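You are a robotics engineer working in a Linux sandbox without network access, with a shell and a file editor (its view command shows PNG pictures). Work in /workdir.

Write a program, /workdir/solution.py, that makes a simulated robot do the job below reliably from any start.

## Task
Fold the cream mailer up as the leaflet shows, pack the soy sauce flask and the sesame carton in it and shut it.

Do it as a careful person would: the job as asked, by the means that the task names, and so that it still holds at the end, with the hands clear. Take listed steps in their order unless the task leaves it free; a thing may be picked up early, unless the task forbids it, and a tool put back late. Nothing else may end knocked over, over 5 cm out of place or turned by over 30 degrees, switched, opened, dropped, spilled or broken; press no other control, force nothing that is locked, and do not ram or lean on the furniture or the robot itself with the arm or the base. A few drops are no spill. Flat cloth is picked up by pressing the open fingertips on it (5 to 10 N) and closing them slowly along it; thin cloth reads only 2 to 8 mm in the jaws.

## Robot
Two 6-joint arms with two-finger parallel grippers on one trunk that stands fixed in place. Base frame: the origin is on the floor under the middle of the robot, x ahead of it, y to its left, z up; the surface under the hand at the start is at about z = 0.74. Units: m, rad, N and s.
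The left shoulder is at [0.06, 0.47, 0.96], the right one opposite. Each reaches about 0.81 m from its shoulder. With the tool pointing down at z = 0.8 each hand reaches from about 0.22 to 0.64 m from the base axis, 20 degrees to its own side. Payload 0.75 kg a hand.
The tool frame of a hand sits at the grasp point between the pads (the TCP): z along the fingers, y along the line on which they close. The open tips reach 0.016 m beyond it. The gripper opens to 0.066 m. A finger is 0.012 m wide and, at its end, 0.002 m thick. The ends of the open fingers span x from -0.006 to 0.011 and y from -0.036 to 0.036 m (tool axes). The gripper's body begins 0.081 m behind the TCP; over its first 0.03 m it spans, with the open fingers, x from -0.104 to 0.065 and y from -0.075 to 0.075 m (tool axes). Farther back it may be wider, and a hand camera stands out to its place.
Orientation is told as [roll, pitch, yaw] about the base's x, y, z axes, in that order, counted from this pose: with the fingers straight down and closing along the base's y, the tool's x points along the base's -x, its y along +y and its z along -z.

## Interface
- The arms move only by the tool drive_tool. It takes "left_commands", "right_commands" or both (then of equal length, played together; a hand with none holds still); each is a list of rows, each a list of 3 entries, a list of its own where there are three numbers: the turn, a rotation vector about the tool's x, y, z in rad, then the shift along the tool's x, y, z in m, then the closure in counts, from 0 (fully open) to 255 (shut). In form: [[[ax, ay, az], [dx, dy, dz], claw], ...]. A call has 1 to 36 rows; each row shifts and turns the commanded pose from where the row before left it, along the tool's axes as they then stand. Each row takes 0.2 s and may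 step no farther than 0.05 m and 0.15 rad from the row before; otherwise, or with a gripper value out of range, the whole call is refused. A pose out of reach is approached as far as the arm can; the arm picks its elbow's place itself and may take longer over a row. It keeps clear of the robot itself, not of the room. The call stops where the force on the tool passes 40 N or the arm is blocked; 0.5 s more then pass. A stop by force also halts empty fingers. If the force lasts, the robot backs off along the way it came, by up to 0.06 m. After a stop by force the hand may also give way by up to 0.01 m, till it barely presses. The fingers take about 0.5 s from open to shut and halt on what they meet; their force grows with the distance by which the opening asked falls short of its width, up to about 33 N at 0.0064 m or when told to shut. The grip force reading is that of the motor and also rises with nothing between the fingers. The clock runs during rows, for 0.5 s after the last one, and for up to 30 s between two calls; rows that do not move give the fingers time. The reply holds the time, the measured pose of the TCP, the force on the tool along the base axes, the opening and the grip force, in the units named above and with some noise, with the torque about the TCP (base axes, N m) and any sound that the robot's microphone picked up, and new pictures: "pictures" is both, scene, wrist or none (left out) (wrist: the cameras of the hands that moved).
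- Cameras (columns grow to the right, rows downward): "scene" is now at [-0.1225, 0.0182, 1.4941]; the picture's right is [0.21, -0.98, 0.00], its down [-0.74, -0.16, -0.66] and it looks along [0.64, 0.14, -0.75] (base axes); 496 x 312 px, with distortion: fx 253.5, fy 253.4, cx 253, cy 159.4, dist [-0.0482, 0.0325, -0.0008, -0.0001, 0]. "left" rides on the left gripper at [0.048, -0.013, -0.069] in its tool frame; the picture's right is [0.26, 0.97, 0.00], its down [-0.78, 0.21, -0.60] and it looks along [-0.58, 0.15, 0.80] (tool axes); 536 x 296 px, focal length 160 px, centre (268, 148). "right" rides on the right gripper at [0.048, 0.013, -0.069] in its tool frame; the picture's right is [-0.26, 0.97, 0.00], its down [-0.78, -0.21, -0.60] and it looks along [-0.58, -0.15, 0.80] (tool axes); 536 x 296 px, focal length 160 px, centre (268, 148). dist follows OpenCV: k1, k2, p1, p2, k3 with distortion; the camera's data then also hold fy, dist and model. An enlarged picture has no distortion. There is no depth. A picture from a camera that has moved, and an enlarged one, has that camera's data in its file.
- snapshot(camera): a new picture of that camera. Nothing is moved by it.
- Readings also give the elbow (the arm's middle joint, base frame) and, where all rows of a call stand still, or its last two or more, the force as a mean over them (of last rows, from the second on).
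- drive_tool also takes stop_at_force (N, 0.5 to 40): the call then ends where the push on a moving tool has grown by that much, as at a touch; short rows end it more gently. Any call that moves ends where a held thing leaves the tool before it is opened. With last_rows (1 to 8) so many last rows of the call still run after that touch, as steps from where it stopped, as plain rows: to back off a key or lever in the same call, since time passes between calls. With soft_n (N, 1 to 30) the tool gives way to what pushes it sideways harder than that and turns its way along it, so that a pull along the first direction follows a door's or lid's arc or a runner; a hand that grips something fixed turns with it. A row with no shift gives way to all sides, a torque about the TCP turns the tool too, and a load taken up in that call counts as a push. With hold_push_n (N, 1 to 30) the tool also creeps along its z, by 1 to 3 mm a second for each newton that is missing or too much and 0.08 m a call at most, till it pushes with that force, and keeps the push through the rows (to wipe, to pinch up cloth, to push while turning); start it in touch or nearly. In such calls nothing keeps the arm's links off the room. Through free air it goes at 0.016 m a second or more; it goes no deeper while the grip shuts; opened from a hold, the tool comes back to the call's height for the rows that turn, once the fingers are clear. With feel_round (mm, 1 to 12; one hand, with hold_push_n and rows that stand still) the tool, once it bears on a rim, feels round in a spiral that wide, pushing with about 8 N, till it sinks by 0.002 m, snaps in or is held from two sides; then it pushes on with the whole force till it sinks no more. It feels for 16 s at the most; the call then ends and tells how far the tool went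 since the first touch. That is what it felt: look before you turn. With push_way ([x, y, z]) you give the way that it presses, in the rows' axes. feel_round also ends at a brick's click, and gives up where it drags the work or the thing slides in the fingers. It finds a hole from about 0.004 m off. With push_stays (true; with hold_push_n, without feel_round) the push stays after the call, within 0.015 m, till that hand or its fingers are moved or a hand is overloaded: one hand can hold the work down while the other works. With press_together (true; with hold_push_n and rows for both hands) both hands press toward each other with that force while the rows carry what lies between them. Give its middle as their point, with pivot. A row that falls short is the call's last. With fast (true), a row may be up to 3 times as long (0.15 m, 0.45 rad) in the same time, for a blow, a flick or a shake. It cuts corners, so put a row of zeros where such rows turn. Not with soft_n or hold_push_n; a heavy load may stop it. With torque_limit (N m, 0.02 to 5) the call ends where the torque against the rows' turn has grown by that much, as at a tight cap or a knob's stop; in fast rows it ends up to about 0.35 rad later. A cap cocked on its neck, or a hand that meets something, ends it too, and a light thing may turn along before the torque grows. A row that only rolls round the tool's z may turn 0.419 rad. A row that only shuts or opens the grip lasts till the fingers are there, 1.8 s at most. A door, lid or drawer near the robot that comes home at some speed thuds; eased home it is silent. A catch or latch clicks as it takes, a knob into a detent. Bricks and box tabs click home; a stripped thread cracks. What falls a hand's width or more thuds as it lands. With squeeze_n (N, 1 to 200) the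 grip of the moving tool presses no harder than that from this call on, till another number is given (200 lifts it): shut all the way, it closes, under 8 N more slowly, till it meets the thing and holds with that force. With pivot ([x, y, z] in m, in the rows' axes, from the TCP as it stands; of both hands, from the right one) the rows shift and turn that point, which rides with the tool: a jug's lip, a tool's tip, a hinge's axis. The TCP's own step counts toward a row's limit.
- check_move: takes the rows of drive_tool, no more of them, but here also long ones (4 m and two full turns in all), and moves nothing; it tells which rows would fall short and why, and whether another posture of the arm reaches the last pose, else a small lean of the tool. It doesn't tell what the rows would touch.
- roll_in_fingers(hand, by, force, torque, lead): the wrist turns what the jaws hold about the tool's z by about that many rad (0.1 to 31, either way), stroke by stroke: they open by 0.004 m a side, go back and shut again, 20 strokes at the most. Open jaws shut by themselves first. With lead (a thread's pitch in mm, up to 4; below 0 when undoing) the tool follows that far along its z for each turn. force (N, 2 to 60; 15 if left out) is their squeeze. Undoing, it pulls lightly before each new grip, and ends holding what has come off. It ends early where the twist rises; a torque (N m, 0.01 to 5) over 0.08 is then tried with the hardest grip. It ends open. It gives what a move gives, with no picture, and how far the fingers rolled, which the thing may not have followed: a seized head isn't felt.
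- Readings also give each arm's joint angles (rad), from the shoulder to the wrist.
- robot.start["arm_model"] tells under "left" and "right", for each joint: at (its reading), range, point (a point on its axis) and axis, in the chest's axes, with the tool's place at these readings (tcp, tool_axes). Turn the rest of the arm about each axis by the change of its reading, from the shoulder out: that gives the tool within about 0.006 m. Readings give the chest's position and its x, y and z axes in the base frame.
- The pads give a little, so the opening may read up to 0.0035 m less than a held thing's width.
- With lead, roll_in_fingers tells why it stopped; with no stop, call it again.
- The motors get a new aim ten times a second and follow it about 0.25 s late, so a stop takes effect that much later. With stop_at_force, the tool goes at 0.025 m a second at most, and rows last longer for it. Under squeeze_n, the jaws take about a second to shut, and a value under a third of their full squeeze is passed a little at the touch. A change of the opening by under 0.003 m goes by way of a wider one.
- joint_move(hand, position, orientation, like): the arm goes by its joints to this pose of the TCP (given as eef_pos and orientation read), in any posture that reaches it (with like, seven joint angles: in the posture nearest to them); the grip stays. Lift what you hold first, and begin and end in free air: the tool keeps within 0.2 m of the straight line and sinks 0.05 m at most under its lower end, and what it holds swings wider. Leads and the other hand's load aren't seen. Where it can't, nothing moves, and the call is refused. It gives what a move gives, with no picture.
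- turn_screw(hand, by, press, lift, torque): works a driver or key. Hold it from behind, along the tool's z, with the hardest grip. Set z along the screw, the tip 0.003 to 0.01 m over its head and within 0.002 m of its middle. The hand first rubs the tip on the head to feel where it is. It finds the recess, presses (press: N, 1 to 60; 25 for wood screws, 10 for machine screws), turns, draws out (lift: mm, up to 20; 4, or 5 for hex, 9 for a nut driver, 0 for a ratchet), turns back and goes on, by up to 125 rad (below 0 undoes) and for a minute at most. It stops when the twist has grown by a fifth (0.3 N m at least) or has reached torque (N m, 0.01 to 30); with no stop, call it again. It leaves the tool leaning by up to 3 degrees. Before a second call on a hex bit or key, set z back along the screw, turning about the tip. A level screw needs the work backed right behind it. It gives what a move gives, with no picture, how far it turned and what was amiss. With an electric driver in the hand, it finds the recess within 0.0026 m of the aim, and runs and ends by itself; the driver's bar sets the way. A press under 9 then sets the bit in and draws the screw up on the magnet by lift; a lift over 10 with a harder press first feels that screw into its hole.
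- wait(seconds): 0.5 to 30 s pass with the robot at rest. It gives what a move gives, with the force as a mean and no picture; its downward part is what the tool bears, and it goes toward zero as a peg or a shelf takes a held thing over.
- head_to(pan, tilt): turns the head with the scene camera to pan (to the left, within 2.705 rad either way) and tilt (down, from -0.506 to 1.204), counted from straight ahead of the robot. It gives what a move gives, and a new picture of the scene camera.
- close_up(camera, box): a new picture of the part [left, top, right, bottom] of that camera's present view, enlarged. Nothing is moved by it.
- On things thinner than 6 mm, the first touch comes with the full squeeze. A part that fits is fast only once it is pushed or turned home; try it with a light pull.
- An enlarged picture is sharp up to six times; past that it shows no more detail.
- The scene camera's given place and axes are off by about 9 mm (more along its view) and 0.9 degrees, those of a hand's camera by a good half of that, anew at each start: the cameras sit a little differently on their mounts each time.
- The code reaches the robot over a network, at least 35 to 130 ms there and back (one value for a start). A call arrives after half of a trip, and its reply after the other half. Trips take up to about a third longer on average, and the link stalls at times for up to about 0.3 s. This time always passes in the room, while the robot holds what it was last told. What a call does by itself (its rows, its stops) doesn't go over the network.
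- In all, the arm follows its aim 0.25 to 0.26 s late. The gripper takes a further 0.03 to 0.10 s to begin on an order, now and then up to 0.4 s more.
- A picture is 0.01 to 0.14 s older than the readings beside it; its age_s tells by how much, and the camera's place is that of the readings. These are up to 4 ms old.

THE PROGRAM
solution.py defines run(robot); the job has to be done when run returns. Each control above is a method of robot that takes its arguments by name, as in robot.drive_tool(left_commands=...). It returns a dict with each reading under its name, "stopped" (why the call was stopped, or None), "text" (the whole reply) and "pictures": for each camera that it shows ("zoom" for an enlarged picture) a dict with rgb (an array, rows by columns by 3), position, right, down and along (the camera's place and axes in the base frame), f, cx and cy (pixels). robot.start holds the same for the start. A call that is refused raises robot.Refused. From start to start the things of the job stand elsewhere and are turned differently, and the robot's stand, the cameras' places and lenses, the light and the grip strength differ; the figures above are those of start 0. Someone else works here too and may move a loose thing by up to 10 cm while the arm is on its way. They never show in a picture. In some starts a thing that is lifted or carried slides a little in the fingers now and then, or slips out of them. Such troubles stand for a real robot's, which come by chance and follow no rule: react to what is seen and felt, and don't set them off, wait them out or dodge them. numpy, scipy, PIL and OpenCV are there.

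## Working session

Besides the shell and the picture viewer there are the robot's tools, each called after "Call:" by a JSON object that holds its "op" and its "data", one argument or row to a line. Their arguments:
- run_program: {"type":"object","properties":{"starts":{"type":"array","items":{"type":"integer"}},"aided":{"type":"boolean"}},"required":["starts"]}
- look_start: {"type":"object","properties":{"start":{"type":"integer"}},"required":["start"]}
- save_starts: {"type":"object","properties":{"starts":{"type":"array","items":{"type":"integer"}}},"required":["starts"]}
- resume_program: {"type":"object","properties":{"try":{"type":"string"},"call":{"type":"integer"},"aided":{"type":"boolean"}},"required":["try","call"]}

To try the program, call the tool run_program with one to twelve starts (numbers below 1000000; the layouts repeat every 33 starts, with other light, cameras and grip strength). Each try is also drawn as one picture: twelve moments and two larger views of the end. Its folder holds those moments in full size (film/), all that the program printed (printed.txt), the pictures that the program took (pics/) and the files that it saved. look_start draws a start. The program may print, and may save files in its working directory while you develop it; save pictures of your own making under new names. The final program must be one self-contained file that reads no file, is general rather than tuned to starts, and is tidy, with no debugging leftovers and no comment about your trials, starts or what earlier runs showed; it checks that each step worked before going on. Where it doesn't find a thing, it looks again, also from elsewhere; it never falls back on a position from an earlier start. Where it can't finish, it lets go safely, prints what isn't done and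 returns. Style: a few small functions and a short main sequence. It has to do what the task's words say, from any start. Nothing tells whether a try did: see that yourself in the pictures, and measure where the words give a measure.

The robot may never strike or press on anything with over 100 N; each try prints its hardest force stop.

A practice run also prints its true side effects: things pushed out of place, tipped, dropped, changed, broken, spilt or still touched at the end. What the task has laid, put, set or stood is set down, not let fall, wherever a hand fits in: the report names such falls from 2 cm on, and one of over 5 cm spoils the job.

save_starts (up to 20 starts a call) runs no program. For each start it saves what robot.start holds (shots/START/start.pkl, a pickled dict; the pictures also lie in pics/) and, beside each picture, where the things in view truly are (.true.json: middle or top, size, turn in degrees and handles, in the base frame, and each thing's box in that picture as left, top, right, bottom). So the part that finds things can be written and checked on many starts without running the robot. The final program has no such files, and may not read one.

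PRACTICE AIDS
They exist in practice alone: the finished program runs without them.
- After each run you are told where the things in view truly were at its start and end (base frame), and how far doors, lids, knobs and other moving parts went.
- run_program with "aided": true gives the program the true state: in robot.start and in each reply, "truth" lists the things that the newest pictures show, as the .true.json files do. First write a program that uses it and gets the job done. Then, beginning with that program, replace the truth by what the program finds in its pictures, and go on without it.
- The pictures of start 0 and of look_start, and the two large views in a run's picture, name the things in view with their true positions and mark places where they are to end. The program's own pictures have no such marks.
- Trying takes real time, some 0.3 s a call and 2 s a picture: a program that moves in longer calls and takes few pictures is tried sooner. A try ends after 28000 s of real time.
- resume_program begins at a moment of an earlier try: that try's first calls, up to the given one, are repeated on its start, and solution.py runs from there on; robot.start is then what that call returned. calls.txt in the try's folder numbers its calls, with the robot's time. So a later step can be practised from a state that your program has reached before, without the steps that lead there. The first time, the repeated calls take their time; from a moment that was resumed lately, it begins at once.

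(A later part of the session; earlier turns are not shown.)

```bash
cd /workdir; cat dev/head.py dev/model.py dev/arm.py
```

```text
import re

import cv2
import numpy as np
from scipy.optimize import least_squares
from scipy.spatial.transform import Rotation

TABLE = 0.74
UP = np.array([0.0, 0.0, 1.0])
DOWN = np.diag([-1.0, 1.0, -1.0])
SIDES = {'left': 1, 'right': -1}


class Failed(Exception):
    """A step did not work and cannot be mended."""


class Stopped(Failed):
    """An arm met more resistance than it may."""


# ---------------------------------------------------------------- geometry

def unit(v):
    v = np.asarray(v, float)
    return v / np.linalg.norm(v)


def turn(rotvec):
    return cv2.Rodrigues(np.asarray(rotvec, float))[0]


def rotvec(R):
    return Rotation.from_matrix(R).as_rotvec()


def rx(a):
    c, s = np.cos(a), np.sin(a)
    return np.array([[1, 0, 0], [0, c, -s], [0, s, c]])


def ry(a):
    c, s = np.cos(a), np.sin(a)
    return np.array([[c, 0, s], [0, 1, 0], [-s, 0, c]])


def rz(a):
    c, s = np.cos(a), np.sin(a)
    return np.array([[c, -s, 0], [s, c, 0], [0, 0, 1]])


def frame(R=np.eye(3), p=(0, 0, 0)):
    T = np.eye(4)
    T[:3, :3], T[:3, 3] = R, p
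    return T


def apply(T, points):
    return np.asarray(points, float) @ T[:3, :3].T + T[:3, 3]


def planar(x, y, heading):
    return frame(rz(heading), (x, y, TABLE))


def tool(p, along, camera_side):
    """Fingertip pose at p: the fingers point `along`, the hand's camera lies toward `camera_side`."""
    z = unit(along)
    x = unit(camera_side - z * np.dot(camera_side, z))
    return frame(np.column_stack([x, np.cross(z, x), z]), p)


def shifted(T, by):
    return frame(T[:3, :3], T[:3, 3] + by)


def between(A, B, t):
    R = A[:3, :3] @ turn(t * rotvec(A[:3, :3].T @ B[:3, :3]))
    return frame(R, A[:3, 3] + t * (B[:3, 3] - A[:3, 3]))


def gap(A, B):
    return np.linalg.norm(A[:3, 3] - B[:3, 3]), np.linalg.norm(rotvec(A[:3, :3].T @ B[:3, :3]))


def lean(degrees, toward):
    """A direction that leans this far from straight down, toward the given bearing (degrees)."""
    a, b = np.radians(degrees), np.radians(toward)
    return np.array([np.sin(a) * np.cos(b), np.sin(a) * np.sin(b), -np.cos(a)])


# ---------------------------------------------------------------- the mailer
# Its frame: origin on the table under the floor's middle, x toward the lid, y to the left, z up.

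def mirrored(outline):
    return [(x, -y) for x, y in reversed(outline)]


def whole(half):
    return half + mirrored(half)


def make_panels():
    """name: (parent, a point on the crease, the crease's axis, outline in the flat blank)"""
    ear = [(0.0622, 0.095), (0.0622, 0.145), (0.0664, 0.1494), (0.1074, 0.1494), (0.1216, 0.1246), (0.1234, 0.095)]
    panels = {
        'floor': (None, (0, 0), (1, 0), whole([(-0.059, 0.0982), (0.059, 0.0982)])),
        'front': ('floor', (-0.059, 0), (0, 1),
                  whole([(-0.1146, 0.002), (-0.118, 0.008), (-0.1254, 0.011), (-0.1254, 0.095), (-0.059, 0.095)])),
        'back': ('floor', (0.059, 0), (0, -1), whole([(0.059, 0.095), (0.1259, 0.095)])),
        'lid': ('back', (0.1259, 0), (0, -1), whole([(0.1259, 0.087), (0.2406, 0.087)])),
        'flap': ('lid', (0.2406, 0), (0, -1), whole([(0.2406, 0.0822), (0.2806, 0.0822), (0.2886, 0.0802), (0.295, 0.076),
                                                     (0.2994, 0.0698), (0.3016, 0.0602)])),
    }
    for side, s in SIDES.items():
        for name, parent, y, outline in (
            ('front ear', 'front', 0.095, [(-x, y) for x, y in reversed(ear)]),
            ('back ear', 'back', 0.095, ear),
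            ('outer', 'floor', 0.0982, [(-0.0595, 0.0982), (-0.0603, 0.1653), (0.0603, 0.1653), (0.0595, 0.0982)]),
            ('top', side + ' outer', 0.1653, [(-0.0559, 0.1653), (-0.0558, 0.1722), (0.0558, 0.1722), (0.0559, 0.1653)]),
            ('inner', side + ' top', 0.1722, [(-0.0558, 0.1722), (-0.0532, 0.2362), (0.0532, 0.2362), (0.0558, 0.1722)]),
            ('wing', 'lid', 0.087, [(0.1292, 0.087), (0.1306, 0.0966), (0.134, 0.105), (0.141, 0.1154), (0.151, 0.1256),
                                    (0.1674, 0.138), (0.1776, 0.1446), (0.214, 0.1446), (0.2346, 0.087)]),
        ):
            panels[f'{side} {name}'] = parent, (0, s * y), (s, 0), outline if s > 0 else mirrored(outline)
    return panels


def within(outline, point):
    return cv2.pointPolygonTest(np.float32(outline) * 1000, tuple(1000.0 * np.asarray(point)), False) >= 0


def make_rim(step=0.006):
    """Points on the blank's free edges and slots: (panel, point, outward normal)."""
    slots = [[(x + dx, y + dy) for dx, dy in ((-0.0125, -0.0026), (0.0125, -0.0026), (0.0125, 0.0026), (-0.0125, 0.0026))]
             for x in (-0.031, 0.031) for y in (-0.0916, 0.0916)]
    rim = []
    for name, loop in [(name, panel[3]) for name, panel in PANELS.items()] + [('slot', slot) for slot in slots]:
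        loop = np.array(loop)
        for a, b in zip(loop, np.roll(loop, -1, 0)):
            length = np.linalg.norm(b - a)
            normal = np.array([a[1] - b[1], b[0] - a[0]]) / length
            count = int(length / step + 0.3)
            for t in (np.arange(count) + 0.5) / max(count, 1):
                p = a + t * (b - a)
                if name == 'slot' or not any(within(panel[3], p + 0.004 * normal) for panel in PANELS.values()):
                    rim.append(('floor' if name == 'slot' else name, p, normal))
    return rim


CARD = 0.003
PANELS = make_panels()
RIM = make_rim()


def folded(angles):
    """For each panel, the transform from the flat blank to where it is with the creases at these angles (degrees)."""
    frames = {None: np.eye(4)}
    for name, (parent, point, axis, _) in PANELS.items():
        R, p = turn(np.radians(angles.get(name, 0)) * np.array([*axis, 0])), np.array([*point, CARD / 2])
        frames[name] = frames[parent] @ frame(R, p - R @ p)
    return frames


# ---------------------------------------------------------------- arms

TIP = 0.016
WRIST_TO_TIP = 0.1997 + TIP
UPPER, UPPER_BEND, FOREARM = np.hypot(0.3, 0.05955), np.arctan2(0.05955, 0.3), 0.3
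FLANGE = np.array([[0, 0, 1], [0, 1, 0], [-1, 0, 0.0]])
LOW = np.array([-3.0, -1.78, 0.06, -3.0, -1.80, -3.0])
HIGH = np.array([3.0, 1.19, 3.07, 3.0, 2.16, 3.0])
FRICTION = np.radians([0.1, 0.8, 0.5, 0.25, 0.2, 0.3])
SAG = np.radians([0.0, 0.15, 0.11, 0.7, 0.7, 0.0])
OPEN, SHUT = 0.066, 0.0


def forward(shoulder, q):
    """Fingertip pose, elbow and wrist for the joint angles q."""
    R1 = rz(q[0]) @ ry(q[1])
    R2 = R1 @ ry(q[2] - np.pi / 2)
    elbow = shoulder + R1 @ (0.05955, 0, 0.3)
    wrist = elbow + R2[:, 0] * FOREARM
    R = R2 @ rx(q[3]) @ ry(q[4]) @ rx(q[5]) @ FLANGE
    return frame(R, wrist + R[:, 2] * WRIST_TO_TIP), elbow, wrist


def inverse(shoulder, T):
    """The postures that give the fingertip pose T, joint limits aside."""
    d = T[:3, 3] - T[:3, 2] * WRIST_TO_TIP - shoulder
    span = np.linalg.norm(d)
    if span > UPPER + FOREARM - 0.004:
        return []
    q0 = np.arctan2(d[1], d[0])
    lift = np.arctan2(d[2], np.hypot(d[0], d[1])) + np.arccos((UPPER ** 2 + span ** 2 - FOREARM ** 2) / (2 * UPPER * span))
    bend = np.pi - np.arccos((UPPER ** 2 + FOREARM ** 2 - span ** 2) / (2 * UPPER * FOREARM))
    q1 = np.pi / 2 - lift - UPPER_BEND
    q2 = bend - lift + np.pi / 2 - q1
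    M = (rz(q0) @ ry(q1 + q2 - np.pi / 2)).T @ T[:3, :3] @ FLANGE.T
    pitch = np.arccos(np.clip(M[0, 0], -1, 1))
    return [np.array([q0, q1, q2, np.arctan2(s * M[1, 0], -s * M[2, 0]), s * pitch, np.arctan2(s * M[0, 1], s * M[0, 2])])
            for s in (1, -1)]


def gravity(q, press=0.0):
    """The torque on each joint from the arm's weight, and from pressing down with the fingertips."""
    T, elbow, wrist = forward(np.zeros(3), q)
    across, along = rz(q[0])[:, 1], unit(wrist - elbow)
    load = -press / 9.81
    hand = 0.81 * (T[:3, :3] @ (-0.018, 0, 0.095)) + load * (T[:3, 3] - wrist)
    fore = 0.73 * 0.185 * along + (0.81 + load) * (wrist - elbow) + hand
    upper = (0.79 * 0.65 + 1.54 + load) * elbow + fore
    pitch_axis = turn(along * q[3]) @ across
    return -9.81 * np.array([0] + [axis @ np.cross(m, UP) for axis, m in
                                   ((across, upper), (across, fore), (along, hand), (pitch_axis, hand))] + [0])


class Arm:
    """One arm with its calibration, its last readings and its standing command."""

    def __init__(self, name, reading):
        self.name, self.side = name, SIDES[name]
        self.shoulder = np.array([0.06, 0.47 * self.side, 0.96])
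        self.signs = np.array([-self.side, 1, 1, -self.side, 1, -self.side])
        self.errors = np.zeros(15)      # joint zeros, shoulder shift, camera shift, camera turn
        self.opening, self.press, self.bias = OPEN, 0.0, 0.0
        self.read(reading)
        T = forward(self.shoulder, self.q)[0]
        self.mount = np.linalg.inv(T) @ Camera(reading['pictures'][name]).pose
        self.command = self.q.copy()
        self.lead = np.zeros(6)
        self.aim = self.pose

    def read(self, reading):
        self.q = np.delete(reading[self.name + '_joint angles'], 2) * self.signs
        tcp = frame(Rotation.from_euler('xyz', reading[self.name + '_orientation']).as_matrix() @ DOWN, reading[self.name + '_eef_pos'])
        exact = inverse(self.shoulder, shifted(tcp, tcp[:3, 2] * TIP))
        if exact and abs(self.q[4]) > 0.15:
            self.q = min(exact, key=lambda q: np.abs(q - self.q).max())
        self.width = reading[self.name + '_grip_width']
        self.force = np.array(reading[self.name + '_ft_force'])

    def pose_at(self, q, errors=None):
        errors = self.errors if errors is None else errors
        return forward(self.shoulder + errors[6:9], q + errors[:6])[0]

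    def camera_at(self, q, errors=None):
        errors = self.errors if errors is None else errors
        return self.pose_at(q, errors) @ self.mount @ frame(turn(errors[12:]), errors[9:12])

    @property
    def pose(self):
        return self.pose_at(self.q)

    def postures(self, T):
        """The readings, within the joints' limits, at which the fingertips are truly at T."""
        found = [q - self.errors[:6] for q in inverse(self.shoulder + self.errors[6:9], T)]
        return [q for q in found if np.all(q > LOW) and np.all(q < HIGH)]

    def posture(self, T):
        found = [q for q in self.postures(T) if q[4] > 0]
        if not found:
            raise Failed(f'the {self.name} arm cannot reach {T[:3, 3].round(3)}')
        return found[0]

    def ease(self, T):
        """How far, in rad, the posture for T is from the joints' limits, a straight elbow and a straight wrist."""
        return max([min(*(q - LOW), *(HIGH - q), q[4] - 0.15, q[2] - 0.5) for q in self.postures(T) if q[4] > 0], default=-1)

    def tcp(self, q):
        T = forward(self.shoulder, q)[0]
        return shifted(T, -TIP * T[:3, 2])

    def line(self, pose=None, opening=None, press=None):
        """The way from the present aim to a new one, as a function of 0..1. Wide turns follow the joints."""
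        A, v, a = self.aim, self.opening, self.press
        B, w, b = (old if new is None else new for old, new in zip((A, v, a), (pose, opening, press)))
        first = self.posture(A)
        last = self.posture(B)

        def point(t):
            T = between(A, B, t)
            if gap(A, B)[1] > 0.6:
                T[:3, :3] = self.pose_at(first + t * (last - first))[:3, :3]
            return T, v + t * (w - v), a + t * (b - a)
        return point

    def target(self, T, opening, press):
        """The command that takes the fingertips on to T, leading each joint by its friction and its load."""
        last, q = self.posture(self.aim), self.posture(T)
        if np.abs(q - last).max() > 1.5:
            raise Failed(f'the {self.name} wrist would have to flip')
        free = np.array([1, not press, not press, 1, 1, 1])
        self.lead = np.clip(self.lead + 4 * free * (q - last), -FRICTION, FRICTION)
        self.aim, self.opening, self.press = T, opening, press
        return q + self.lead - SAG * gravity(q, press) + (self.bias, 0, 0, 0, 0, 0), opening

    def row(self, command, opening):
        step = np.linalg.inv(self.tcp(self.command)) @ self.tcp(command)
        self.command = command
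        return [rotvec(step[:3, :3]).tolist(), step[:3, 3].tolist(), round(255 * (1 - opening / OPEN))]


def at(pose=None, opening=None, press=None):
    """A way point; what is left out stays as it is."""
    return pose, opening, press


class Rig:
    """Both arms and the cameras."""

    def __init__(self, robot):
        self.robot = robot
        self.left, self.right = Arm('left', robot.start), Arm('right', robot.start)
        self.arms = (self.left, self.right)
        self.reply, self.heard = robot.start, ''

    def note(self, reply):
        self.reply = reply
        self.heard += ' '.join(re.findall('heard:.*', reply['text']))
        for arm in self.arms:
            arm.read(reply)
        return reply

    def jump(self, arm, T, posture=None):
        """Go by the joints, through free air."""
        q = arm.posture(T) if posture is None else posture
        arm.lead = FRICTION * np.sign(q - arm.q)
        arm.command, arm.aim = q + arm.lead - SAG * gravity(q), T
        tcp = arm.tcp(arm.command)
        self.note(self.robot.joint_move(hand=arm.name, position=tcp[:3, 3].tolist(),
                                        orientation=Rotation.from_matrix(tcp[:3, :3] @ DOWN).as_euler('xyz').tolist(),
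                                        like=np.insert(arm.command * arm.signs, 2, 0).tolist()))

    def play(self, targets):
        """Send the arms' commands. Any stop makes both arms slack; after a grip that merely ran empty the move goes on."""
        done, count = 0, len(next(iter(targets.values())))
        while done < count:
            rows = {arm.name + '_commands': [arm.row(*t) for t in some[done:done + 36]] for arm, some in targets.items()}
            stopped = self.note(self.robot.drive_tool(**rows))['stopped']
            if not stopped:
                done += 36
                continue
            print('STOP', stopped)
            for arm in self.arms:
                targets.setdefault(arm, [(arm.command, arm.opening)] * count)
                arm.command = arm.q - SAG * gravity(arm.q)
            if 'left the tool' not in stopped:
                for arm in self.arms:
                    arm.aim, arm.lead, arm.press, arm.bias = arm.pose, np.zeros(6), 0.0, 0.0
                raise Stopped('a move was stopped: ' + stopped)
            done += int(re.search(r'row (\d+)', stopped)[1]) - 1

    def move(self, paths, step=0.025):
        """Take each arm through its way points, in step with the other."""
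        rows = {arm: [] for arm in paths}
        for leg in range(max(len(path) for path in paths.values())):
            lines, count = {}, 1
            for arm, path in paths.items():
                point = path[leg] if leg < len(path) else at()
                lines[arm] = arm.line(*point) if isinstance(point, tuple) else arm.line(point)
                samples = [lines[arm](t) for t in np.linspace(0, 1, 7)]
                for (A, _, a), (B, _, b) in zip(samples, samples[1:]):
                    count = max(count, int(np.ceil(6 * np.max(np.r_[gap(A, B), abs(b - a)] / (step, 0.125, 8.1)))))
            for arm, line in lines.items():
                rows[arm] += [arm.target(*line(t)) for t in np.arange(1, count + 1) / count]
        self.play(rows)

    def insist(self, arm, path):
        """Push through the way points one by one, making up for the soft waist joint's give."""
        for point in path:
            self.move({arm: [point]})
            arm.bias += np.clip(1.2 * (arm.posture(arm.aim)[0] - arm.q[0]), -0.03, 0.03)
            arm.bias = np.clip(arm.bias, -0.075, 0.075)

    def touch(self, arm, T, way=()):
        """Set the fingertips down gently at T. Returns how far from T they came to rest."""
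        self.move({arm: [*way] + [shifted(T, height * UP) for height in (0.016, 0.007, 0.003, 0.001)] + [at(T, press=2)]})
        offset = arm.pose[:3, 3] - T[:3, 3]
        arm.aim = shifted(T, offset)
        return offset
```

```bash
cd /workdir; cat dev/fold.py
```

```text
# ---------------------------------------------------------------- folding

AHEAD = np.array([1.0, 0.0, 0.0])
TILT, SLANT, LIFT = 10, 14, 0.11


def straddle(x, crease, edge, opening, tilt):
    """The upright hand with its outer fingertip at a panel's left edge; a tilt above 0 turns both about the crease."""
    dip, rise = np.radians(min(tilt, 0)), np.radians(max(tilt, 0))
    inner = (x, edge - opening - crease, max(CARD, -opening * np.sin(dip)))
    return frame(rx(rise), (0, crease, 0)) @ frame(rx(dip), inner) @ tool((0, opening / 2, 0), -UP, -AHEAD)


def raise_edge(rig, M, x, dip):
    """Press on a flat left ear with one finger, squeeze its edge with the other and tilt it up."""
    arm, crease, edge, top = rig.left, 0.095, 0.1494, 54
    start = M @ straddle(x, crease, edge + 0.003, OPEN, dip)
    off = rig.touch(arm, start, [at(shifted(start, 0.07 * UP), OPEN)])
    M = shifted(M, off - 0.5 * M[:3, 1] * (off @ M[:3, 1]))
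    rig.move({arm: [at(press=11), at(press=19)]})
    dip -= np.clip(np.degrees(np.arcsin(arm.pose[2, 1])) - dip, -1, 1)
    for tilt, opening in ((dip, 0.056), (dip + 1.8, 0.048)):
        rig.move({arm: [at(M @ straddle(x, crease, edge, opening, tilt), opening), at()]})
    rig.move({arm: [M @ straddle(x, crease, edge, opening, tilt) for tilt in np.linspace(3, top, 9)] + [at(press=14)] + [at()] * 6})
    rig.move({arm: [at(opening=OPEN, press=0), backed(arm.aim, 0.02),
                    shifted(M @ straddle(x, crease, edge + 0.02, OPEN, top / 3), 0.07 * UP)]})


def lift(rig, M, end):
    for dip in (-2.4, -3.1, -1.7, -2.4, -3.8, -1.0):
        raise_edge(rig, M, 0.09 if end == 'back' else -0.09, dip)
        M = look(rig, M, 'raised')
        if rig.angles[f'left {end} ear'] > 18:
            return M
    raise Failed('an ear could not be raised')


def ear_pinch(end, wall, slant=40):
    """The left hand's pose on the left ear of the front or back wall, with the wall raised by this angle."""
    name, sign, slant = f'left {end} ear', 1 if end == 'back' else -1, np.radians(slant)
    ear = np.interp(wall, (0, 30, 90, 150, 170), (47, 38, 3, -17, -35))
    grip = tool((sign * 0.096, 0.128, CARD / 2), (-sign * np.sin(slant), -np.cos(slant), 0), sign * AHEAD if slant else -AHEAD)
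    return folded({end: wall, name: ear})[name] @ grip


def backed(T, distance):
    return shifted(T, -distance * T[:3, 2])


def take_ear(rig, M, P):
    """Come in level, one finger under the raised ear, and pinch it."""
    outside = shifted(P, 0.045 * M[:3, 1])
    rig.move({rig.left: [at(shifted(outside, 0.05 * UP), 0.05), shifted(outside, 0.01 * UP), outside, P]})
    show(rig, M, 'around'); print(rig.left.width)
    rig.move({rig.left: [at(opening=SHUT), at(), at()]})
    show(rig, M, 'pinched'); print(rig.left.width)
    assert rig.left.width > 0.0012


def leave_ear(rig, M):
    outside = shifted(rig.left.aim, 0.045 * M[:3, 1])
    rig.move({rig.left: [at(opening=0.045), outside, shifted(outside, 0.04 * UP)]})


def lid_grip(side, wall, lid):
    s = SIDES[side]
    return folded({'back': wall, 'lid': lid})['lid'] @ tool((0.19, s * 0.064, CARD / 2), (-0.17, -s, 0), s * AHEAD)


def take_lid(rig, M, wall):
    grip = M @ lid_grip('right', wall, 0)
    rig.move({rig.right: [at(shifted(backed(grip, 0.1), 0.03 * UP), OPEN), backed(grip, 0.09), grip, at(opening=SHUT), at(), at()]})
    show(rig, M, 'lid'); print(rig.right.width)
    rig.move({rig.right: [at(press=6)] + [M @ lid_grip('right', wall + t * (90 - wall), -12 * t) for t in (0.33, 0.67, 1)]})


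def leave_lid(rig):
    rig.move({rig.right: [at(opening=0.04, press=0), at(), backed(rig.right.aim, 0.1)]})


def hold_panel(rig, M):
    """The right hand presses the flat right side panel on the table."""
    T = M @ tool((0, -0.19, CARD), lean(22, 90), (0, -1, 0))
    rig.touch(rig.right, T, [at(shifted(T, 0.1 * UP), OPEN)])
    rig.move({rig.right: [at(press=20)]})


def nudge_front(rig, M):
    def tips(x, z):
        return M @ tool((x, 0.05, z), lean(20, -90), -AHEAD)
    rig.move({rig.left: [at(tips(-0.105, 0.13), SHUT), tips(-0.105, 0.05), tips(-0.085, 0.048), tips(-0.066, 0.048), at(), at()]})
    show(rig, M, 'nudged')
    rig.move({rig.left: [tips(-0.08, 0.05), tips(-0.09, 0.06), tips(-0.09, 0.13)]})


def ear_push(side, end, wall, angle):
    """The pose of the shut fingertips behind an ear that stands at this angle."""
    s, t, name = SIDES[side], 1 if end == 'back' else -1, f'{side} {end} ear'
    radius = np.interp(angle, (-28, 90), (0.046, 0.038))
    bearing = np.interp(angle, (0, 155), (93, 76) if end == 'back' else (80, 97))
    point = apply(folded({end: wall, name: angle})[name], (t * 0.083, s * (0.095 + radius), -0.004))
    return tool(point, lean(57, -s * bearing), -AHEAD)


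def fold_ear(rig, arm, M, end, wall):
    start = M @ ear_push(arm.name, end, wall, -28)
    out = arm.side * M[:3, 1]
    rig.move({arm: [at(shifted(start, 0.04 * out + 0.07 * UP), SHUT), shifted(start, 0.03 * out + 0.01 * UP), start] +
              [M @ ear_push(arm.name, end, wall, angle) for angle in range(-10, 156, 15)]})
    show(rig, M, end + ' ear')
    rig.robot.wait(seconds=7)
    rig.move({arm: [M @ ear_push(arm.name, end, wall, angle) for angle in (140, 120, 95, 70)] + [shifted(M @ ear_push(arm.name, end, wall, 70), 0.05 * out + 0.07 * UP)]})


def tilted(M, side, degrees):
    """The mailer tipped about the floor's other edge, so that this side is in the air."""
    pivot = np.array([0, -SIDES[side] * 0.0982, 0])
    R = rx(SIDES[side] * np.radians(degrees))
    return M @ frame(R, pivot - R @ pivot)


def panel_grip(side, outer, top, inner, slant=np.radians(14)):
    s = SIDES[side]
    grip = tool((-0.018, s * 0.208, CARD / 2), (np.sin(slant), -s * np.cos(slant), 0), -AHEAD)
    return folded({side + ' outer': outer, side + ' top': top, side + ' inner': inner})[side + ' inner'] @ grip


def tip_up(rig, holder, M, goal, side):
    """The holding hand tips the mailer so that this side is in the air, and takes it to the goal. Returns the hand's pose on it."""
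    hold = np.linalg.inv(M) @ holder.aim
    rig.move({holder: [at(press=0)] + [tilted(M, side, angle) @ hold for angle in (3, 6, TILT)] +
              [tilted(between(M, goal, t), side, TILT) @ hold for t in (0.5, 1)]})
    return hold


def raise_side(rig, arm, holder, hold, M, goal):
    side = arm.name
    grip = tilted(M, side, TILT) @ panel_grip(side, 0, 0, 20)
    ready = shifted(grip, -0.005 * UP)
    outside = shifted(ready, 0.06 * arm.side * M[:3, 1])
    rig.move({arm: [at(shifted(outside, 0.07 * UP), OPEN), outside, ready, at(grip, SHUT), at(), at()]})
    show(rig, M, 'pinched'); print(arm.width)
    steps = np.linspace(0.1, 1, 10)
    boxes = [tilted(between(M, goal, t), side, TILT * min(1, 1.6 * (1 - t))) for t in steps]
    rig.move({holder: [box @ hold for box in boxes] + [at(press=7)],
              arm: [box @ panel_grip(side, 90 * t, 8 * t, 20 - 8 * t) for box, t in zip(boxes, steps)]})
    show(rig, goal, 'stage 1')


def leave_side(rig, arm, M):
    rig.move({arm: [M @ panel_grip(arm.name, outer, 3, 7) for outer in (78, 68, 58, 48)] + [at(opening=0.04)]})
    rig.move({arm: [backed(arm.aim, 0.05)]})
    return look(rig, M, 'let go')


def roll_grip(side, outer, fold):
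    """The hand's pose and opening for a side panel whose outer wall is raised, and inner wall folded, by these angles.

    At first the shut fingers bear the panel from below; in the end the jaws sit astride its top."""
    s, depth = SIDES[side], 0.035
    panels = folded({side + ' outer': outer, side + ' top': fold / 2, side + ' inner': fold / 2})
    slope = np.radians(max(outer + fold, 55))
    a = apply(panels[side + ' outer'], (-0.026, s * (0.1653 - depth), 0))
    b = apply(panels[side + ' inner'], (-0.026, s * 0.2362, 0)) - (0.064 - depth) * np.array([0, s * np.cos(slope), np.sin(slope)])
    tilt = np.radians(np.interp(outer, (45, 80), (57, 65)))
    opening = np.interp(outer, (40, 78), (SHUT, OPEN))
    if fold > 45:
        tilt, opening = min(np.arctan2(b[2] - a[2], s * (a[1] - b[1])), tilt), min(np.linalg.norm(b - a), OPEN)
    return frame(rx(-s * tilt), b) @ tool((0, s * opening / 2, 0), lean(SLANT, 0), -AHEAD), opening


def roll_step(M, side, outer, fold):
    T, opening = roll_grip(side, outer, fold)
    return at(M @ T, opening)


def get_under(rig, arm, M, outer):
    under, out = M @ roll_grip(arm.name, outer, 0.3 * outer)[0], arm.side * M[:3, 1]
    rig.move({arm: [at(shifted(under, 0.065 * out + 0.07 * UP), SHUT), shifted(under, 0.065 * out), under]})


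def roll(rig, arm, M):
    rig.move({arm: [roll_step(M, arm.name, *angles) for angles in
                    [(45, 14), (55, 18), (66, 22), (78, 27), (88, 35)] + [(91, fold) for fold in (50, 62, 74, 86, 95)] +
                    [(89, fold) for fold in range(105, 146, 10)]]})
    show(rig, M, '145')
    rig.heard = ''
    rig.move({arm: [wall_grip(M, arm.name, 0.042, 0.036, 8), wall_grip(M, arm.name, 0.04, 0.02)] +
              [wall_grip(M, arm.name, *grip) for grip in ((0.03, 0.02), (0.03, 0.02), (0.023, 0.021), (0.019, 0.023), (0.016, 0.026), (0.0125, 0.028))]})
    for opening in (0.009, 0.008, 0.009, 0.007, 0.009, 0.006):
        rig.move({arm: [at(opening=opening), at(), at()]})
        show(rig, M, 'closed'); print(arm.width, arm.force)
        if arm.width > 0.0115:
            rig.move({arm: [wall_grip(M, arm.name, opening, 0.036), at()]})
            show(rig, M, 'freed'); print(arm.width, arm.force)
        rig.move({arm: [wall_grip(M, arm.name, opening, height) for height in (0.022, 0.016)] + [at(press=7), at(press=13), at()]})
        show(rig, M, 'dragged'); print(arm.width, arm.force)
        rig.move({arm: [at(opening=0.0125, press=0), at()]})
        show(rig, M, 'eased'); print(arm.width, arm.force)
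        if 'click' in rig.heard:
            return
        rig.move({arm: [wall_grip(M, arm.name, 0.0125, 0.03)]})
    raise Failed(f'the {arm.name} tabs did not click home')


def wall_grip(M, side, opening, height, tilt=0, slant=14):
    """The jaws astride a side wall, with the outer fingertip on it at this height."""
    s = SIDES[side]
    hand = tool((0, -s * opening / 2, 0), lean(slant, 0), -AHEAD)
    return at(M @ frame(rx(-s * np.radians(tilt)), (-0.016, s * 0.1, height)) @ hand, opening)


def swing(rig, M, end, goal):
    arm = rig.left
    take_ear(rig, M, M @ ear_pinch(end, 0))
    rig.move({arm: [M @ ear_pinch(end, wall) for wall in range(10, 61, 10)] +
              [between(M, goal, t) @ ear_pinch(end, 60 + 30 * t) for t in np.linspace(0.1, 1, 10)] +
              [goal @ ear_pinch(end, wall) for wall in np.linspace(96, 165, 12)]})
    show(rig, goal, 'peak')
    rig.robot.wait(seconds=12)
    show(rig, goal, 'held')
    rig.move({arm: [goal @ ear_pinch(end, wall) for wall in np.linspace(157, 92, 8)]})
    leave_ear(rig, goal)
    return look(rig, goal, 'released')


def right_side(rig, M, goal):
    L, R = rig.left, rig.right
    L.aim = L.pose
    hold, aloft = np.linalg.inv(M) @ L.aim, shifted(goal, LIFT * UP)
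    rig.move({L: [shifted(M, LIFT * UP) @ hold, aloft @ hold]})
    aloft = L.pose @ np.linalg.inv(hold)
    show(rig, aloft, 'aloft')
    for end in ('back', 'front'):
        fold_ear(rig, R, aloft, end, 85)
        aloft = L.pose @ np.linalg.inv(hold)
        show(rig, aloft, 'ear done')
    get_under(rig, R, aloft, -5)
    show(rig, aloft, 'under')
    steps = np.linspace(1 / 6, 1, 6)
    boxes = [shifted(goal, (1 - t) * LIFT * UP) for t in steps]
    rig.move({L: [box @ hold for box in boxes] + [at(press=10)], R: [roll_step(box, 'right', 42 * t, 13 * t) for box, t in zip(boxes, steps)]})
    M = L.pose @ np.linalg.inv(hold)
    M = planar(*M[:2, 3], heading_of(M))
    print(np.linalg.inv(M) @ look(rig, M, 'down'))
    dump(rig, M, 'down.pkl', W=rig.W)
    roll(rig, R, M)
    return M
```

```bash
cd /workdir; cat dev/pack.py dev/e15.py dev/e20.py dev/dbg.py
```

```text
# ---------------------------------------------------------------- packing and shutting

BOARD = 0.008
ITEMS = {'soy sauce flask': (0.05, 0.119, 0.022), 'sesame carton': (0.052, 0.085, 0.02)}
ITEM_GRIP = tool((0, 0.004, 0.008), lean(27, 90), UP)
WALL = 88


def pick(rig, name, item):
    arm = rig.right
    grips = [item @ frame(rz(a)) @ ITEM_GRIP for a in (0, np.pi)]
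    grip = max(grips, key=lambda T: min(arm.ease(T), arm.ease(shifted(T, 0.12 * UP))))
    rig.jump(arm, shifted(grip, 0.12 * UP))
    rig.move({arm: [at(shifted(grip, 0.04 * UP), OPEN), shifted(grip, 0.015 * UP), grip]})
    show(rig, item, 'around')
    rig.move({arm: [at(opening=SHUT), at(), at(), shifted(grip, 0.02 * UP), shifted(grip, 0.1 * UP)]})
    show(rig, item, 'lifted'); print(arm.width)


def put(rig, name, M, level):
    arm = rig.right
    T = M @ frame(ry(np.radians(-6)), (0.003, 0, level)) @ ITEM_GRIP
    over = shifted(T, M[:3, :3] @ (-0.018, 0, 0.095 - level))
    rig.move({arm: [shifted(over, -0.15 * M[:3, 1]), over, shifted(T, (0.055 - level) * UP - 0.003 * M[:3, 0]), T]})
    show(rig, M, 'in'); print(arm.width)
    rig.move({arm: [at(opening=arm.width + 0.011), at(), at()]})
    show(rig, M, 'let go')
    rig.move({arm: [shifted(T, (0.055 - level) * UP - 0.003 * M[:3, 0]), over, shifted(over, -0.15 * M[:3, 1])]})


def hold_lid(rig, M):
    grip = M @ lid_grip('left', WALL, 0)
    rig.move({rig.left: [at(shifted(backed(grip, 0.1), 0.03 * UP), OPEN), backed(grip, 0.09), grip, at(opening=SHUT), at(), at(), at(press=10), at(press=20)]})
    show(rig, M, 'lid'); print(rig.left.width)


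def wing_grip(M, side, angle):
    """The hand at a lid wing that is folded by this angle: one finger on the wing, the other behind the lid."""
    s = SIDES[side]
    panels = folded({'back': WALL, side + ' wing': angle})
    front = apply(panels[side + ' wing'], (0.194, s * 0.128, -np.interp(angle, (40, 100), (0.003, 0))))
    back = apply(panels['lid'], (0.194, 0, -np.interp(angle, (0, 60, 110, 150), (0, 0.012, 0.008, 0))))
    opening = max(back[0] - front[0], SHUT)
    return at(M @ tool(front + opening / 2 * AHEAD, lean(68, -s * 90), UP), opening)


def beside_wing(M, side, angle, out, up):
    T, opening, _ = wing_grip(M, side, angle)
    return at(shifted(T, SIDES[side] * out * M[:3, 1] + up * UP), opening)


def fold_wing(rig, arm, M):
    rig.move({arm: [beside_wing(M, arm.name, -35, 0.07, 0.03), beside_wing(M, arm.name, -35, 0, 0), wing_grip(M, arm.name, -10)]})
    for part in ((15, 30), (45, 60), (75, 90), (105, 120), (135, 150)):
        rig.insist(arm, [wing_grip(M, arm.name, angle) for angle in part])
        show(rig, M, 'wing %d' % part[-1]); print(np.degrees(arm.bias).round(1))
    arm.bias = 0.0
    rig.move({arm: [at(), wing_grip(M, arm.name, 165), wing_grip(M, arm.name, 175), at(opening=SHUT), at(), at()]})
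    show(rig, M, 'squeezed'); print(arm.width)


def leave_wing(M, side):
    return [wing_grip(M, side, angle) for angle in (160, 140, 120, 100, 80)] + [beside_wing(M, side, 80, 0.08, 0.02)]


def flap_grip(flap):
    return folded({'back': WALL, 'flap': flap})['flap'] @ tool((0.273, 0.06, CARD / 2), (0, -1, 0), AHEAD)


def crease_flap(rig, M):
    arm, grip = rig.left, M @ flap_grip(0)
    rig.move({arm: [at(shifted(backed(grip, 0.06), 0.04 * M[:3, 1]), OPEN), backed(grip, 0.045), grip, at(opening=SHUT), at(), at()]})
    show(rig, M, 'flap pinched'); print(arm.width)
    rig.move({arm: [M @ flap_grip(angle) for angle in range(10, 131, 15)]})
    show(rig, M, 'flap creased'); print(arm.width)
    rig.move({arm: [M @ flap_grip(angle) for angle in (110, 90, 70)] + [at(opening=0.035), at(), shifted(M @ flap_grip(70), 0.1 * M[:3, 1])]})


def tuck_grip(M, lid, flap, tilt=None):
    """The left hand astride the lid's front crease: one finger on the flap, the other on the lid.

    With a tilt given, the jaws are open and only the finger on the lid is placed."""
    panels = folded({'back': np.interp(lid, (0, 15), (85, 91)), 'lid': lid, 'flap': flap})
    front, back = apply(panels['flap'], (0.2756, 0, 0)), apply(panels['lid'], (0.2076, 0, 0))
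    span = back - front
    opening = OPEN if tilt is not None else min(np.linalg.norm(span), OPEN)
    tilt = np.arctan2(span[2], span[0]) if tilt is None else np.radians(tilt)
    hand = tool((-opening / 2, 0, 0), lean(np.interp(np.degrees(tilt), (-45, 0), (46, 5)), -90), (0, 1, 0))
    return at(M @ frame(ry(-tilt), back) @ hand, opening)


def pin_box(rig, M):
    """The right hand presses on the right wall's top."""
    T = M @ tool((-0.033, -0.092, 0.071), lean(62, 90), UP)
    rig.touch(rig.right, T, [at(shifted(T, -0.04 * M[:3, 1] + 0.04 * UP), 0.03)])
    rig.move({rig.right: [at(press=10), at(press=20)]})
    show(rig, M, 'pinned')


def shut_lid(rig, M):
    arm = rig.left
    start = tuck_grip(M, -4, 45)[0]
    behind = shifted(backed(start, 0.04), 0.01 * UP)
    rig.move({arm: [at(shifted(behind, 0.15 * M[:3, 1] + 0.03 * UP), OPEN), behind, start]})
    show(rig, M, 'astride')
    rig.move({arm: [tuck_grip(M, lid, 50) for lid in (4, 12, 20)]})
    rig.insist(arm, [tuck_grip(M, 28, 52), tuck_grip(M, 35, 56)])
    show(rig, M, 'leaning'); print(np.degrees(arm.bias).round(1))
    for part in (((39, 70), (42, 85)), ((45, 98), (48, 108), (51, 112)), ((56, 112), (60, 112)), ((64, 111), (68, 108))):
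        rig.insist(arm, [tuck_grip(M, *angles) for angles in part])
        show(rig, M, 'tuck %d %d' % part[-1]); print(arm.width, round(arm.opening, 4), np.degrees(arm.bias).round(1))
    arm.bias = 0.0
    rig.move({arm: [tuck_grip(M, 70, 98), tuck_grip(M, 71, 0, 18)]})
    show(rig, M, 'let go')
    rig.move({arm: [tuck_grip(M, 76, 0, 10)], rig.right: [at(press=0), shifted(rig.right.aim, -0.05 * M[:3, 1] + 0.03 * UP)]})
    show(rig, M, 'unpinned')
    rig.move({arm: [tuck_grip(M, lid, 90, tilt) for lid, tilt in ((82, 3), (88, -3), (92, -5))] + [at(press=5)]})
    show(rig, M, 'pressed')
    rig.robot.wait(seconds=8)
    rig.move({arm: [at(shifted(arm.aim, 0.03 * UP), press=0), shifted(arm.aim, 0.12 * UP)]})


def true_item(rig, name):
    t = next(t for t in rig.robot.snapshot(camera='scene')['truth'] if t['name'] == name)
    return rig.W @ frame(rz(np.radians(t['yaw'])), (*t['centre'][:2], t['foot_top_z'][0]))
def run(robot):
    rig, M, d = restore(robot, BLOB)
    rig.W = M @ np.linalg.inv(true_pose(show(rig, M, 'start')))
    L, R = rig.left, rig.right
    rig.jump(L, shifted(M @ straddle(0.09, 0.095, 0.155, OPEN, 0), 0.1 * UP))
    M = lift(rig, M, 'back')
    take_ear(rig, M, M @ ear_pinch('back', 0, 0))
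    goal = planar(0.335, 0.14, np.radians(15))
    rig.move({L: [between(M, goal, t) @ ear_pinch('back', 0, 0) for t in np.linspace(0.2, 1, 5)]})
    leave_ear(rig, goal)
    M = look(rig, goal, 'carried')
    M = swing(rig, M, 'back', planar(0.44, 0.18, np.radians(-15)))
    rig.move({L: [shifted(M @ straddle(-0.06, 0.095, 0.245, OPEN, 0), 0.1 * UP)]})
    M = lift(rig, M, 'front')
    M = swing(rig, M, 'front', planar(0.39, 0.18, np.radians(-12)))
    hold_panel(rig, M)
    M = look(rig, M, 'held')
    dump(rig, M, 'walls.pkl', W=rig.W)
    fold_ear(rig, L, M, 'back', 76)
    M = look(rig, M, 'ear done')
    fold_ear(rig, L, M, 'front', 78)
    M = look(rig, M, 'ear done')
    dump(rig, M, 'ears.pkl', W=rig.W)
    rig.move({R: [at(press=0), shifted(R.aim, 0.05 * UP), shifted(R.aim, 0.12 * UP)]})
    take_lid(rig, M, 74)
    M = look(rig, M, 'held')
    raise_side(rig, L, R, M, M)
    rig.move({R: [M @ lid_grip(w, -12) for w in (97, 104)] + [at()] * 6}); show(rig, M, 'back nudged')
    rig.move({R: [at(M @ lid_grip(92, -4), press=0)]})
    leave_lid(rig)
    M = leave_side(rig, L, M)
    hold_panel(rig, M)
    M = look(rig, M, 'held')
    nudge_front(rig, M)
    M = look(rig, M, 'released')
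    dump(rig, M, 'stage1.pkl', W=rig.W)
    roll(rig, L, M)
    dump(rig, M, W=rig.W)
    rig.move({L: [at(opening=0.04), at()]}); show(rig, M, 'open')
def run(robot):
    rig, M, d = restore(robot, BLOB)
    rig.W = d['W']
    L, R = rig.left, rig.right
    for a in rig.arms: a.read(robot.start)
    R.command = R.q - SAG * gravity(R.q); R.press = 0; L.command = L.command - SAG * gravity(L.q)
    rig.move({R: [shifted(R.aim, 0.04 * UP), shifted(R.aim, (0, -0.1, 0.2))]})
    M = look(rig, M, 'start')
    M = right_side(rig, M, planar(0.355, 0.115, np.radians(13)))
    dump(rig, M, 'box.pkl', W=rig.W)
    rig.move({a: [at(opening=0.03, press=0), at(), backed(a.aim, 0.075), shifted(a.aim, (-0.02, 0.2 * a.side, 0.13))] for a in rig.arms})
    M = look(rig, M, 'open')
    dump(rig, M, 'open.pkl', W=rig.W)
    for name, level in zip(ITEMS, (0.014, 0.032)):
        pick(rig, name, true_item(rig, name))
        put(rig, name, M, level)
        M = look(rig, M, 'packed')
    dump(rig, M, 'packed.pkl', W=rig.W)
    hold_lid(rig, M)
    M = look(rig, M, 'held')
    fold_wing(rig, R, M)
    rig.move({L: [at(press=0), at(opening=0.04), at(), backed(L.aim, 0.11)], R: [at(press=10), at(press=20)]})
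    M = look(rig, M, 'held')
    crease_flap(rig, M)
    M = look(rig, M, 'flap')
    fold_wing(rig, L, M)
    rig.move({arm: [at(press=0)] + leave_wing(M, arm.name) for arm in rig.arms})
    M = look(rig, M, 'wings')
    dump(rig, M, 'wings.pkl', W=rig.W)
    pin_box(rig, M)
    M = look(rig, M, 'pinned')
    shut_lid(rig, M)
    M = look(rig, M, 'shut')
    rig.robot.wait(seconds=10)
    M = look(rig, M, 'shut')


import pickle, time
np.set_printoptions(precision=4, suppress=True, linewidth=200)
LOG = []
def short(n):
    return n[13:].replace('left ', 'L').replace('right ', 'R').replace(' wall', '').replace('wall ', '').replace('front ear', 'fe').replace('back ear', 'be').replace('lid wing', 'wing')
def truth_of(rep):
    s = ''
    for t in rep.get('truth', []):
        if 'now' in t and abs(t['now']) > 4.9: s += ' %s=%.0f' % (short(t['name']), t['now'])
        if t['name'] == 'cream mailer': s += ' @%d,%d,%d %d/%d' % (*np.round(1000 * np.array(t['centre'])), t['yaw'] + 90, t['tilt'])
    return s
def show(rig, mailer, label='', r=0.2, top=0.2):
    pts = apply(mailer, [(x, y, z) for x in (-0.1, 0.1) for y in (-r, r) for z in (0, top)])
    wide = rig.scene
    pixels = wide.project(pts)
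    low, high = pixels.min(0), pixels.max(0)
    size = np.minimum(wide.size * max(((high - low) / wide.size).max(), 1 / 6), wide.size)
    low = np.clip((low + high - size) / 2, 0, wide.size - size)
    rep = rig.robot.close_up(camera='scene', box=np.r_[low, low + size].astype(int).tolist())
    inv = np.linalg.inv(mailer)
    print(len(LOG), label, '|', truth_of(rep), '| L', (1000 * (inv @ rig.left.pose)[:3, 3]).round().astype(int), 'R', (1000 * (inv @ rig.right.pose)[:3, 3]).round().astype(int), *sounds(rig))
    LOG.append(dict(label=label, cam=Camera(rep['pictures']['zoom'], wide.pose).__dict__, M=mailer, truth=rep.get('truth'),
                    hands=[(a.pose, a.width, a.side) for a in rig.arms]))
    pickle.dump(LOG, open('log.pkl', 'wb'))
    return rep
def sounds(rig):
    return [l for l in rig.reply['text'].split('\n') if l.strip() and 'f, cx and cy' not in l and not l.startswith(('t:', 'left_', 'right_', 'chest', 'head', 'left joints', 'right joints'))]
def setup(robot):
    rig = Rig(robot)
    for arm in rig.arms: park(rig, arm)
    mailer = find_blank(rig)
    for arm in rig.arms:
        calibrate(rig, arm, mailer); park(rig, arm)
    return rig, mailer
def dump(rig, mailer, name='state.pkl', **more):
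    print('STATE', name, 't', rig.reply['t'])
    pickle.dump(dict(arms=[a.__dict__ for a in rig.arms], scene=rig.scene.__dict__, mailer=mailer, **more), open(name, 'wb'))
def restore(robot, blob):
    import base64, zlib
    d = pickle.loads(zlib.decompress(base64.b64decode(blob)))
    rig = Rig.__new__(Rig); rig.robot = robot; rig.reply = robot.start; rig.heard = ''
    rig.left, rig.right = Arm.__new__(Arm), Arm.__new__(Arm); rig.arms = (rig.left, rig.right)
    for a, s in zip(rig.arms, d['arms']): a.__dict__.update(s)
    for a in rig.arms:
        if not hasattr(a, 'opening'): a.opening, a.press = OPEN, 0.0
    for a in rig.arms: a.bias = 0.0
    rig.scene = Camera.__new__(Camera); rig.scene.__dict__.update(d['scene'])
    return rig, d['mailer'], d

DATA = []
_note = Rig.note
def note(self, reply):
    _note(self, reply)
    for a in self.arms: DATA.append((a.name, a.command.copy(), a.q.copy(), a.force, reply[a.name + '_torque'], a.press, a.lead.copy()))
    pickle.dump(DATA, open('data.pkl', 'wb'))
    return reply
Rig.note = note
PIV = {'cream mailer': (0, 0), 'cream mailer front wall': (-0.059, 0), 'cream mailer back wall': (0.059, 0), 'cream mailer left outer wall': (0, 0.0982), 'cream mailer right outer wall': (0, -0.0982)}
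def true_pose(rep):
    th = {t['name']: t for t in rep['truth']}
    a = np.array([PIV[n] for n in PIV if n in th]); b = np.array([th[n].get('pivot', th[n]['centre'])[:2] for n in PIV if n in th])
    a0, b0 = a - a.mean(0), b - b.mean(0)
    h = np.arctan2((a0[:, 0] * b0[:, 1] - a0[:, 1] * b0[:, 0]).sum(), (a0 * b0).sum())
    if len(a) < 3: h = np.radians(th['cream mailer']['yaw'] + 90)
    return planar(*(b.mean(0) - rz(h)[:2, :2] @ a.mean(0)), h)
def look(rig, M, label=''):
    rep = show(rig, M, label)
    N = rig.W @ true_pose(rep)
    rig.angles = {**getattr(rig, 'angles', {}), **{panel_name(t['name']): t['now'] for t in rep['truth'] if 'now' in t}}
    return N
def panel_name(n):
    return n[13:].replace('wall top', 'top').replace(' wall', '').replace('lid wing', 'wing').replace('tuck flap', 'flap')
```

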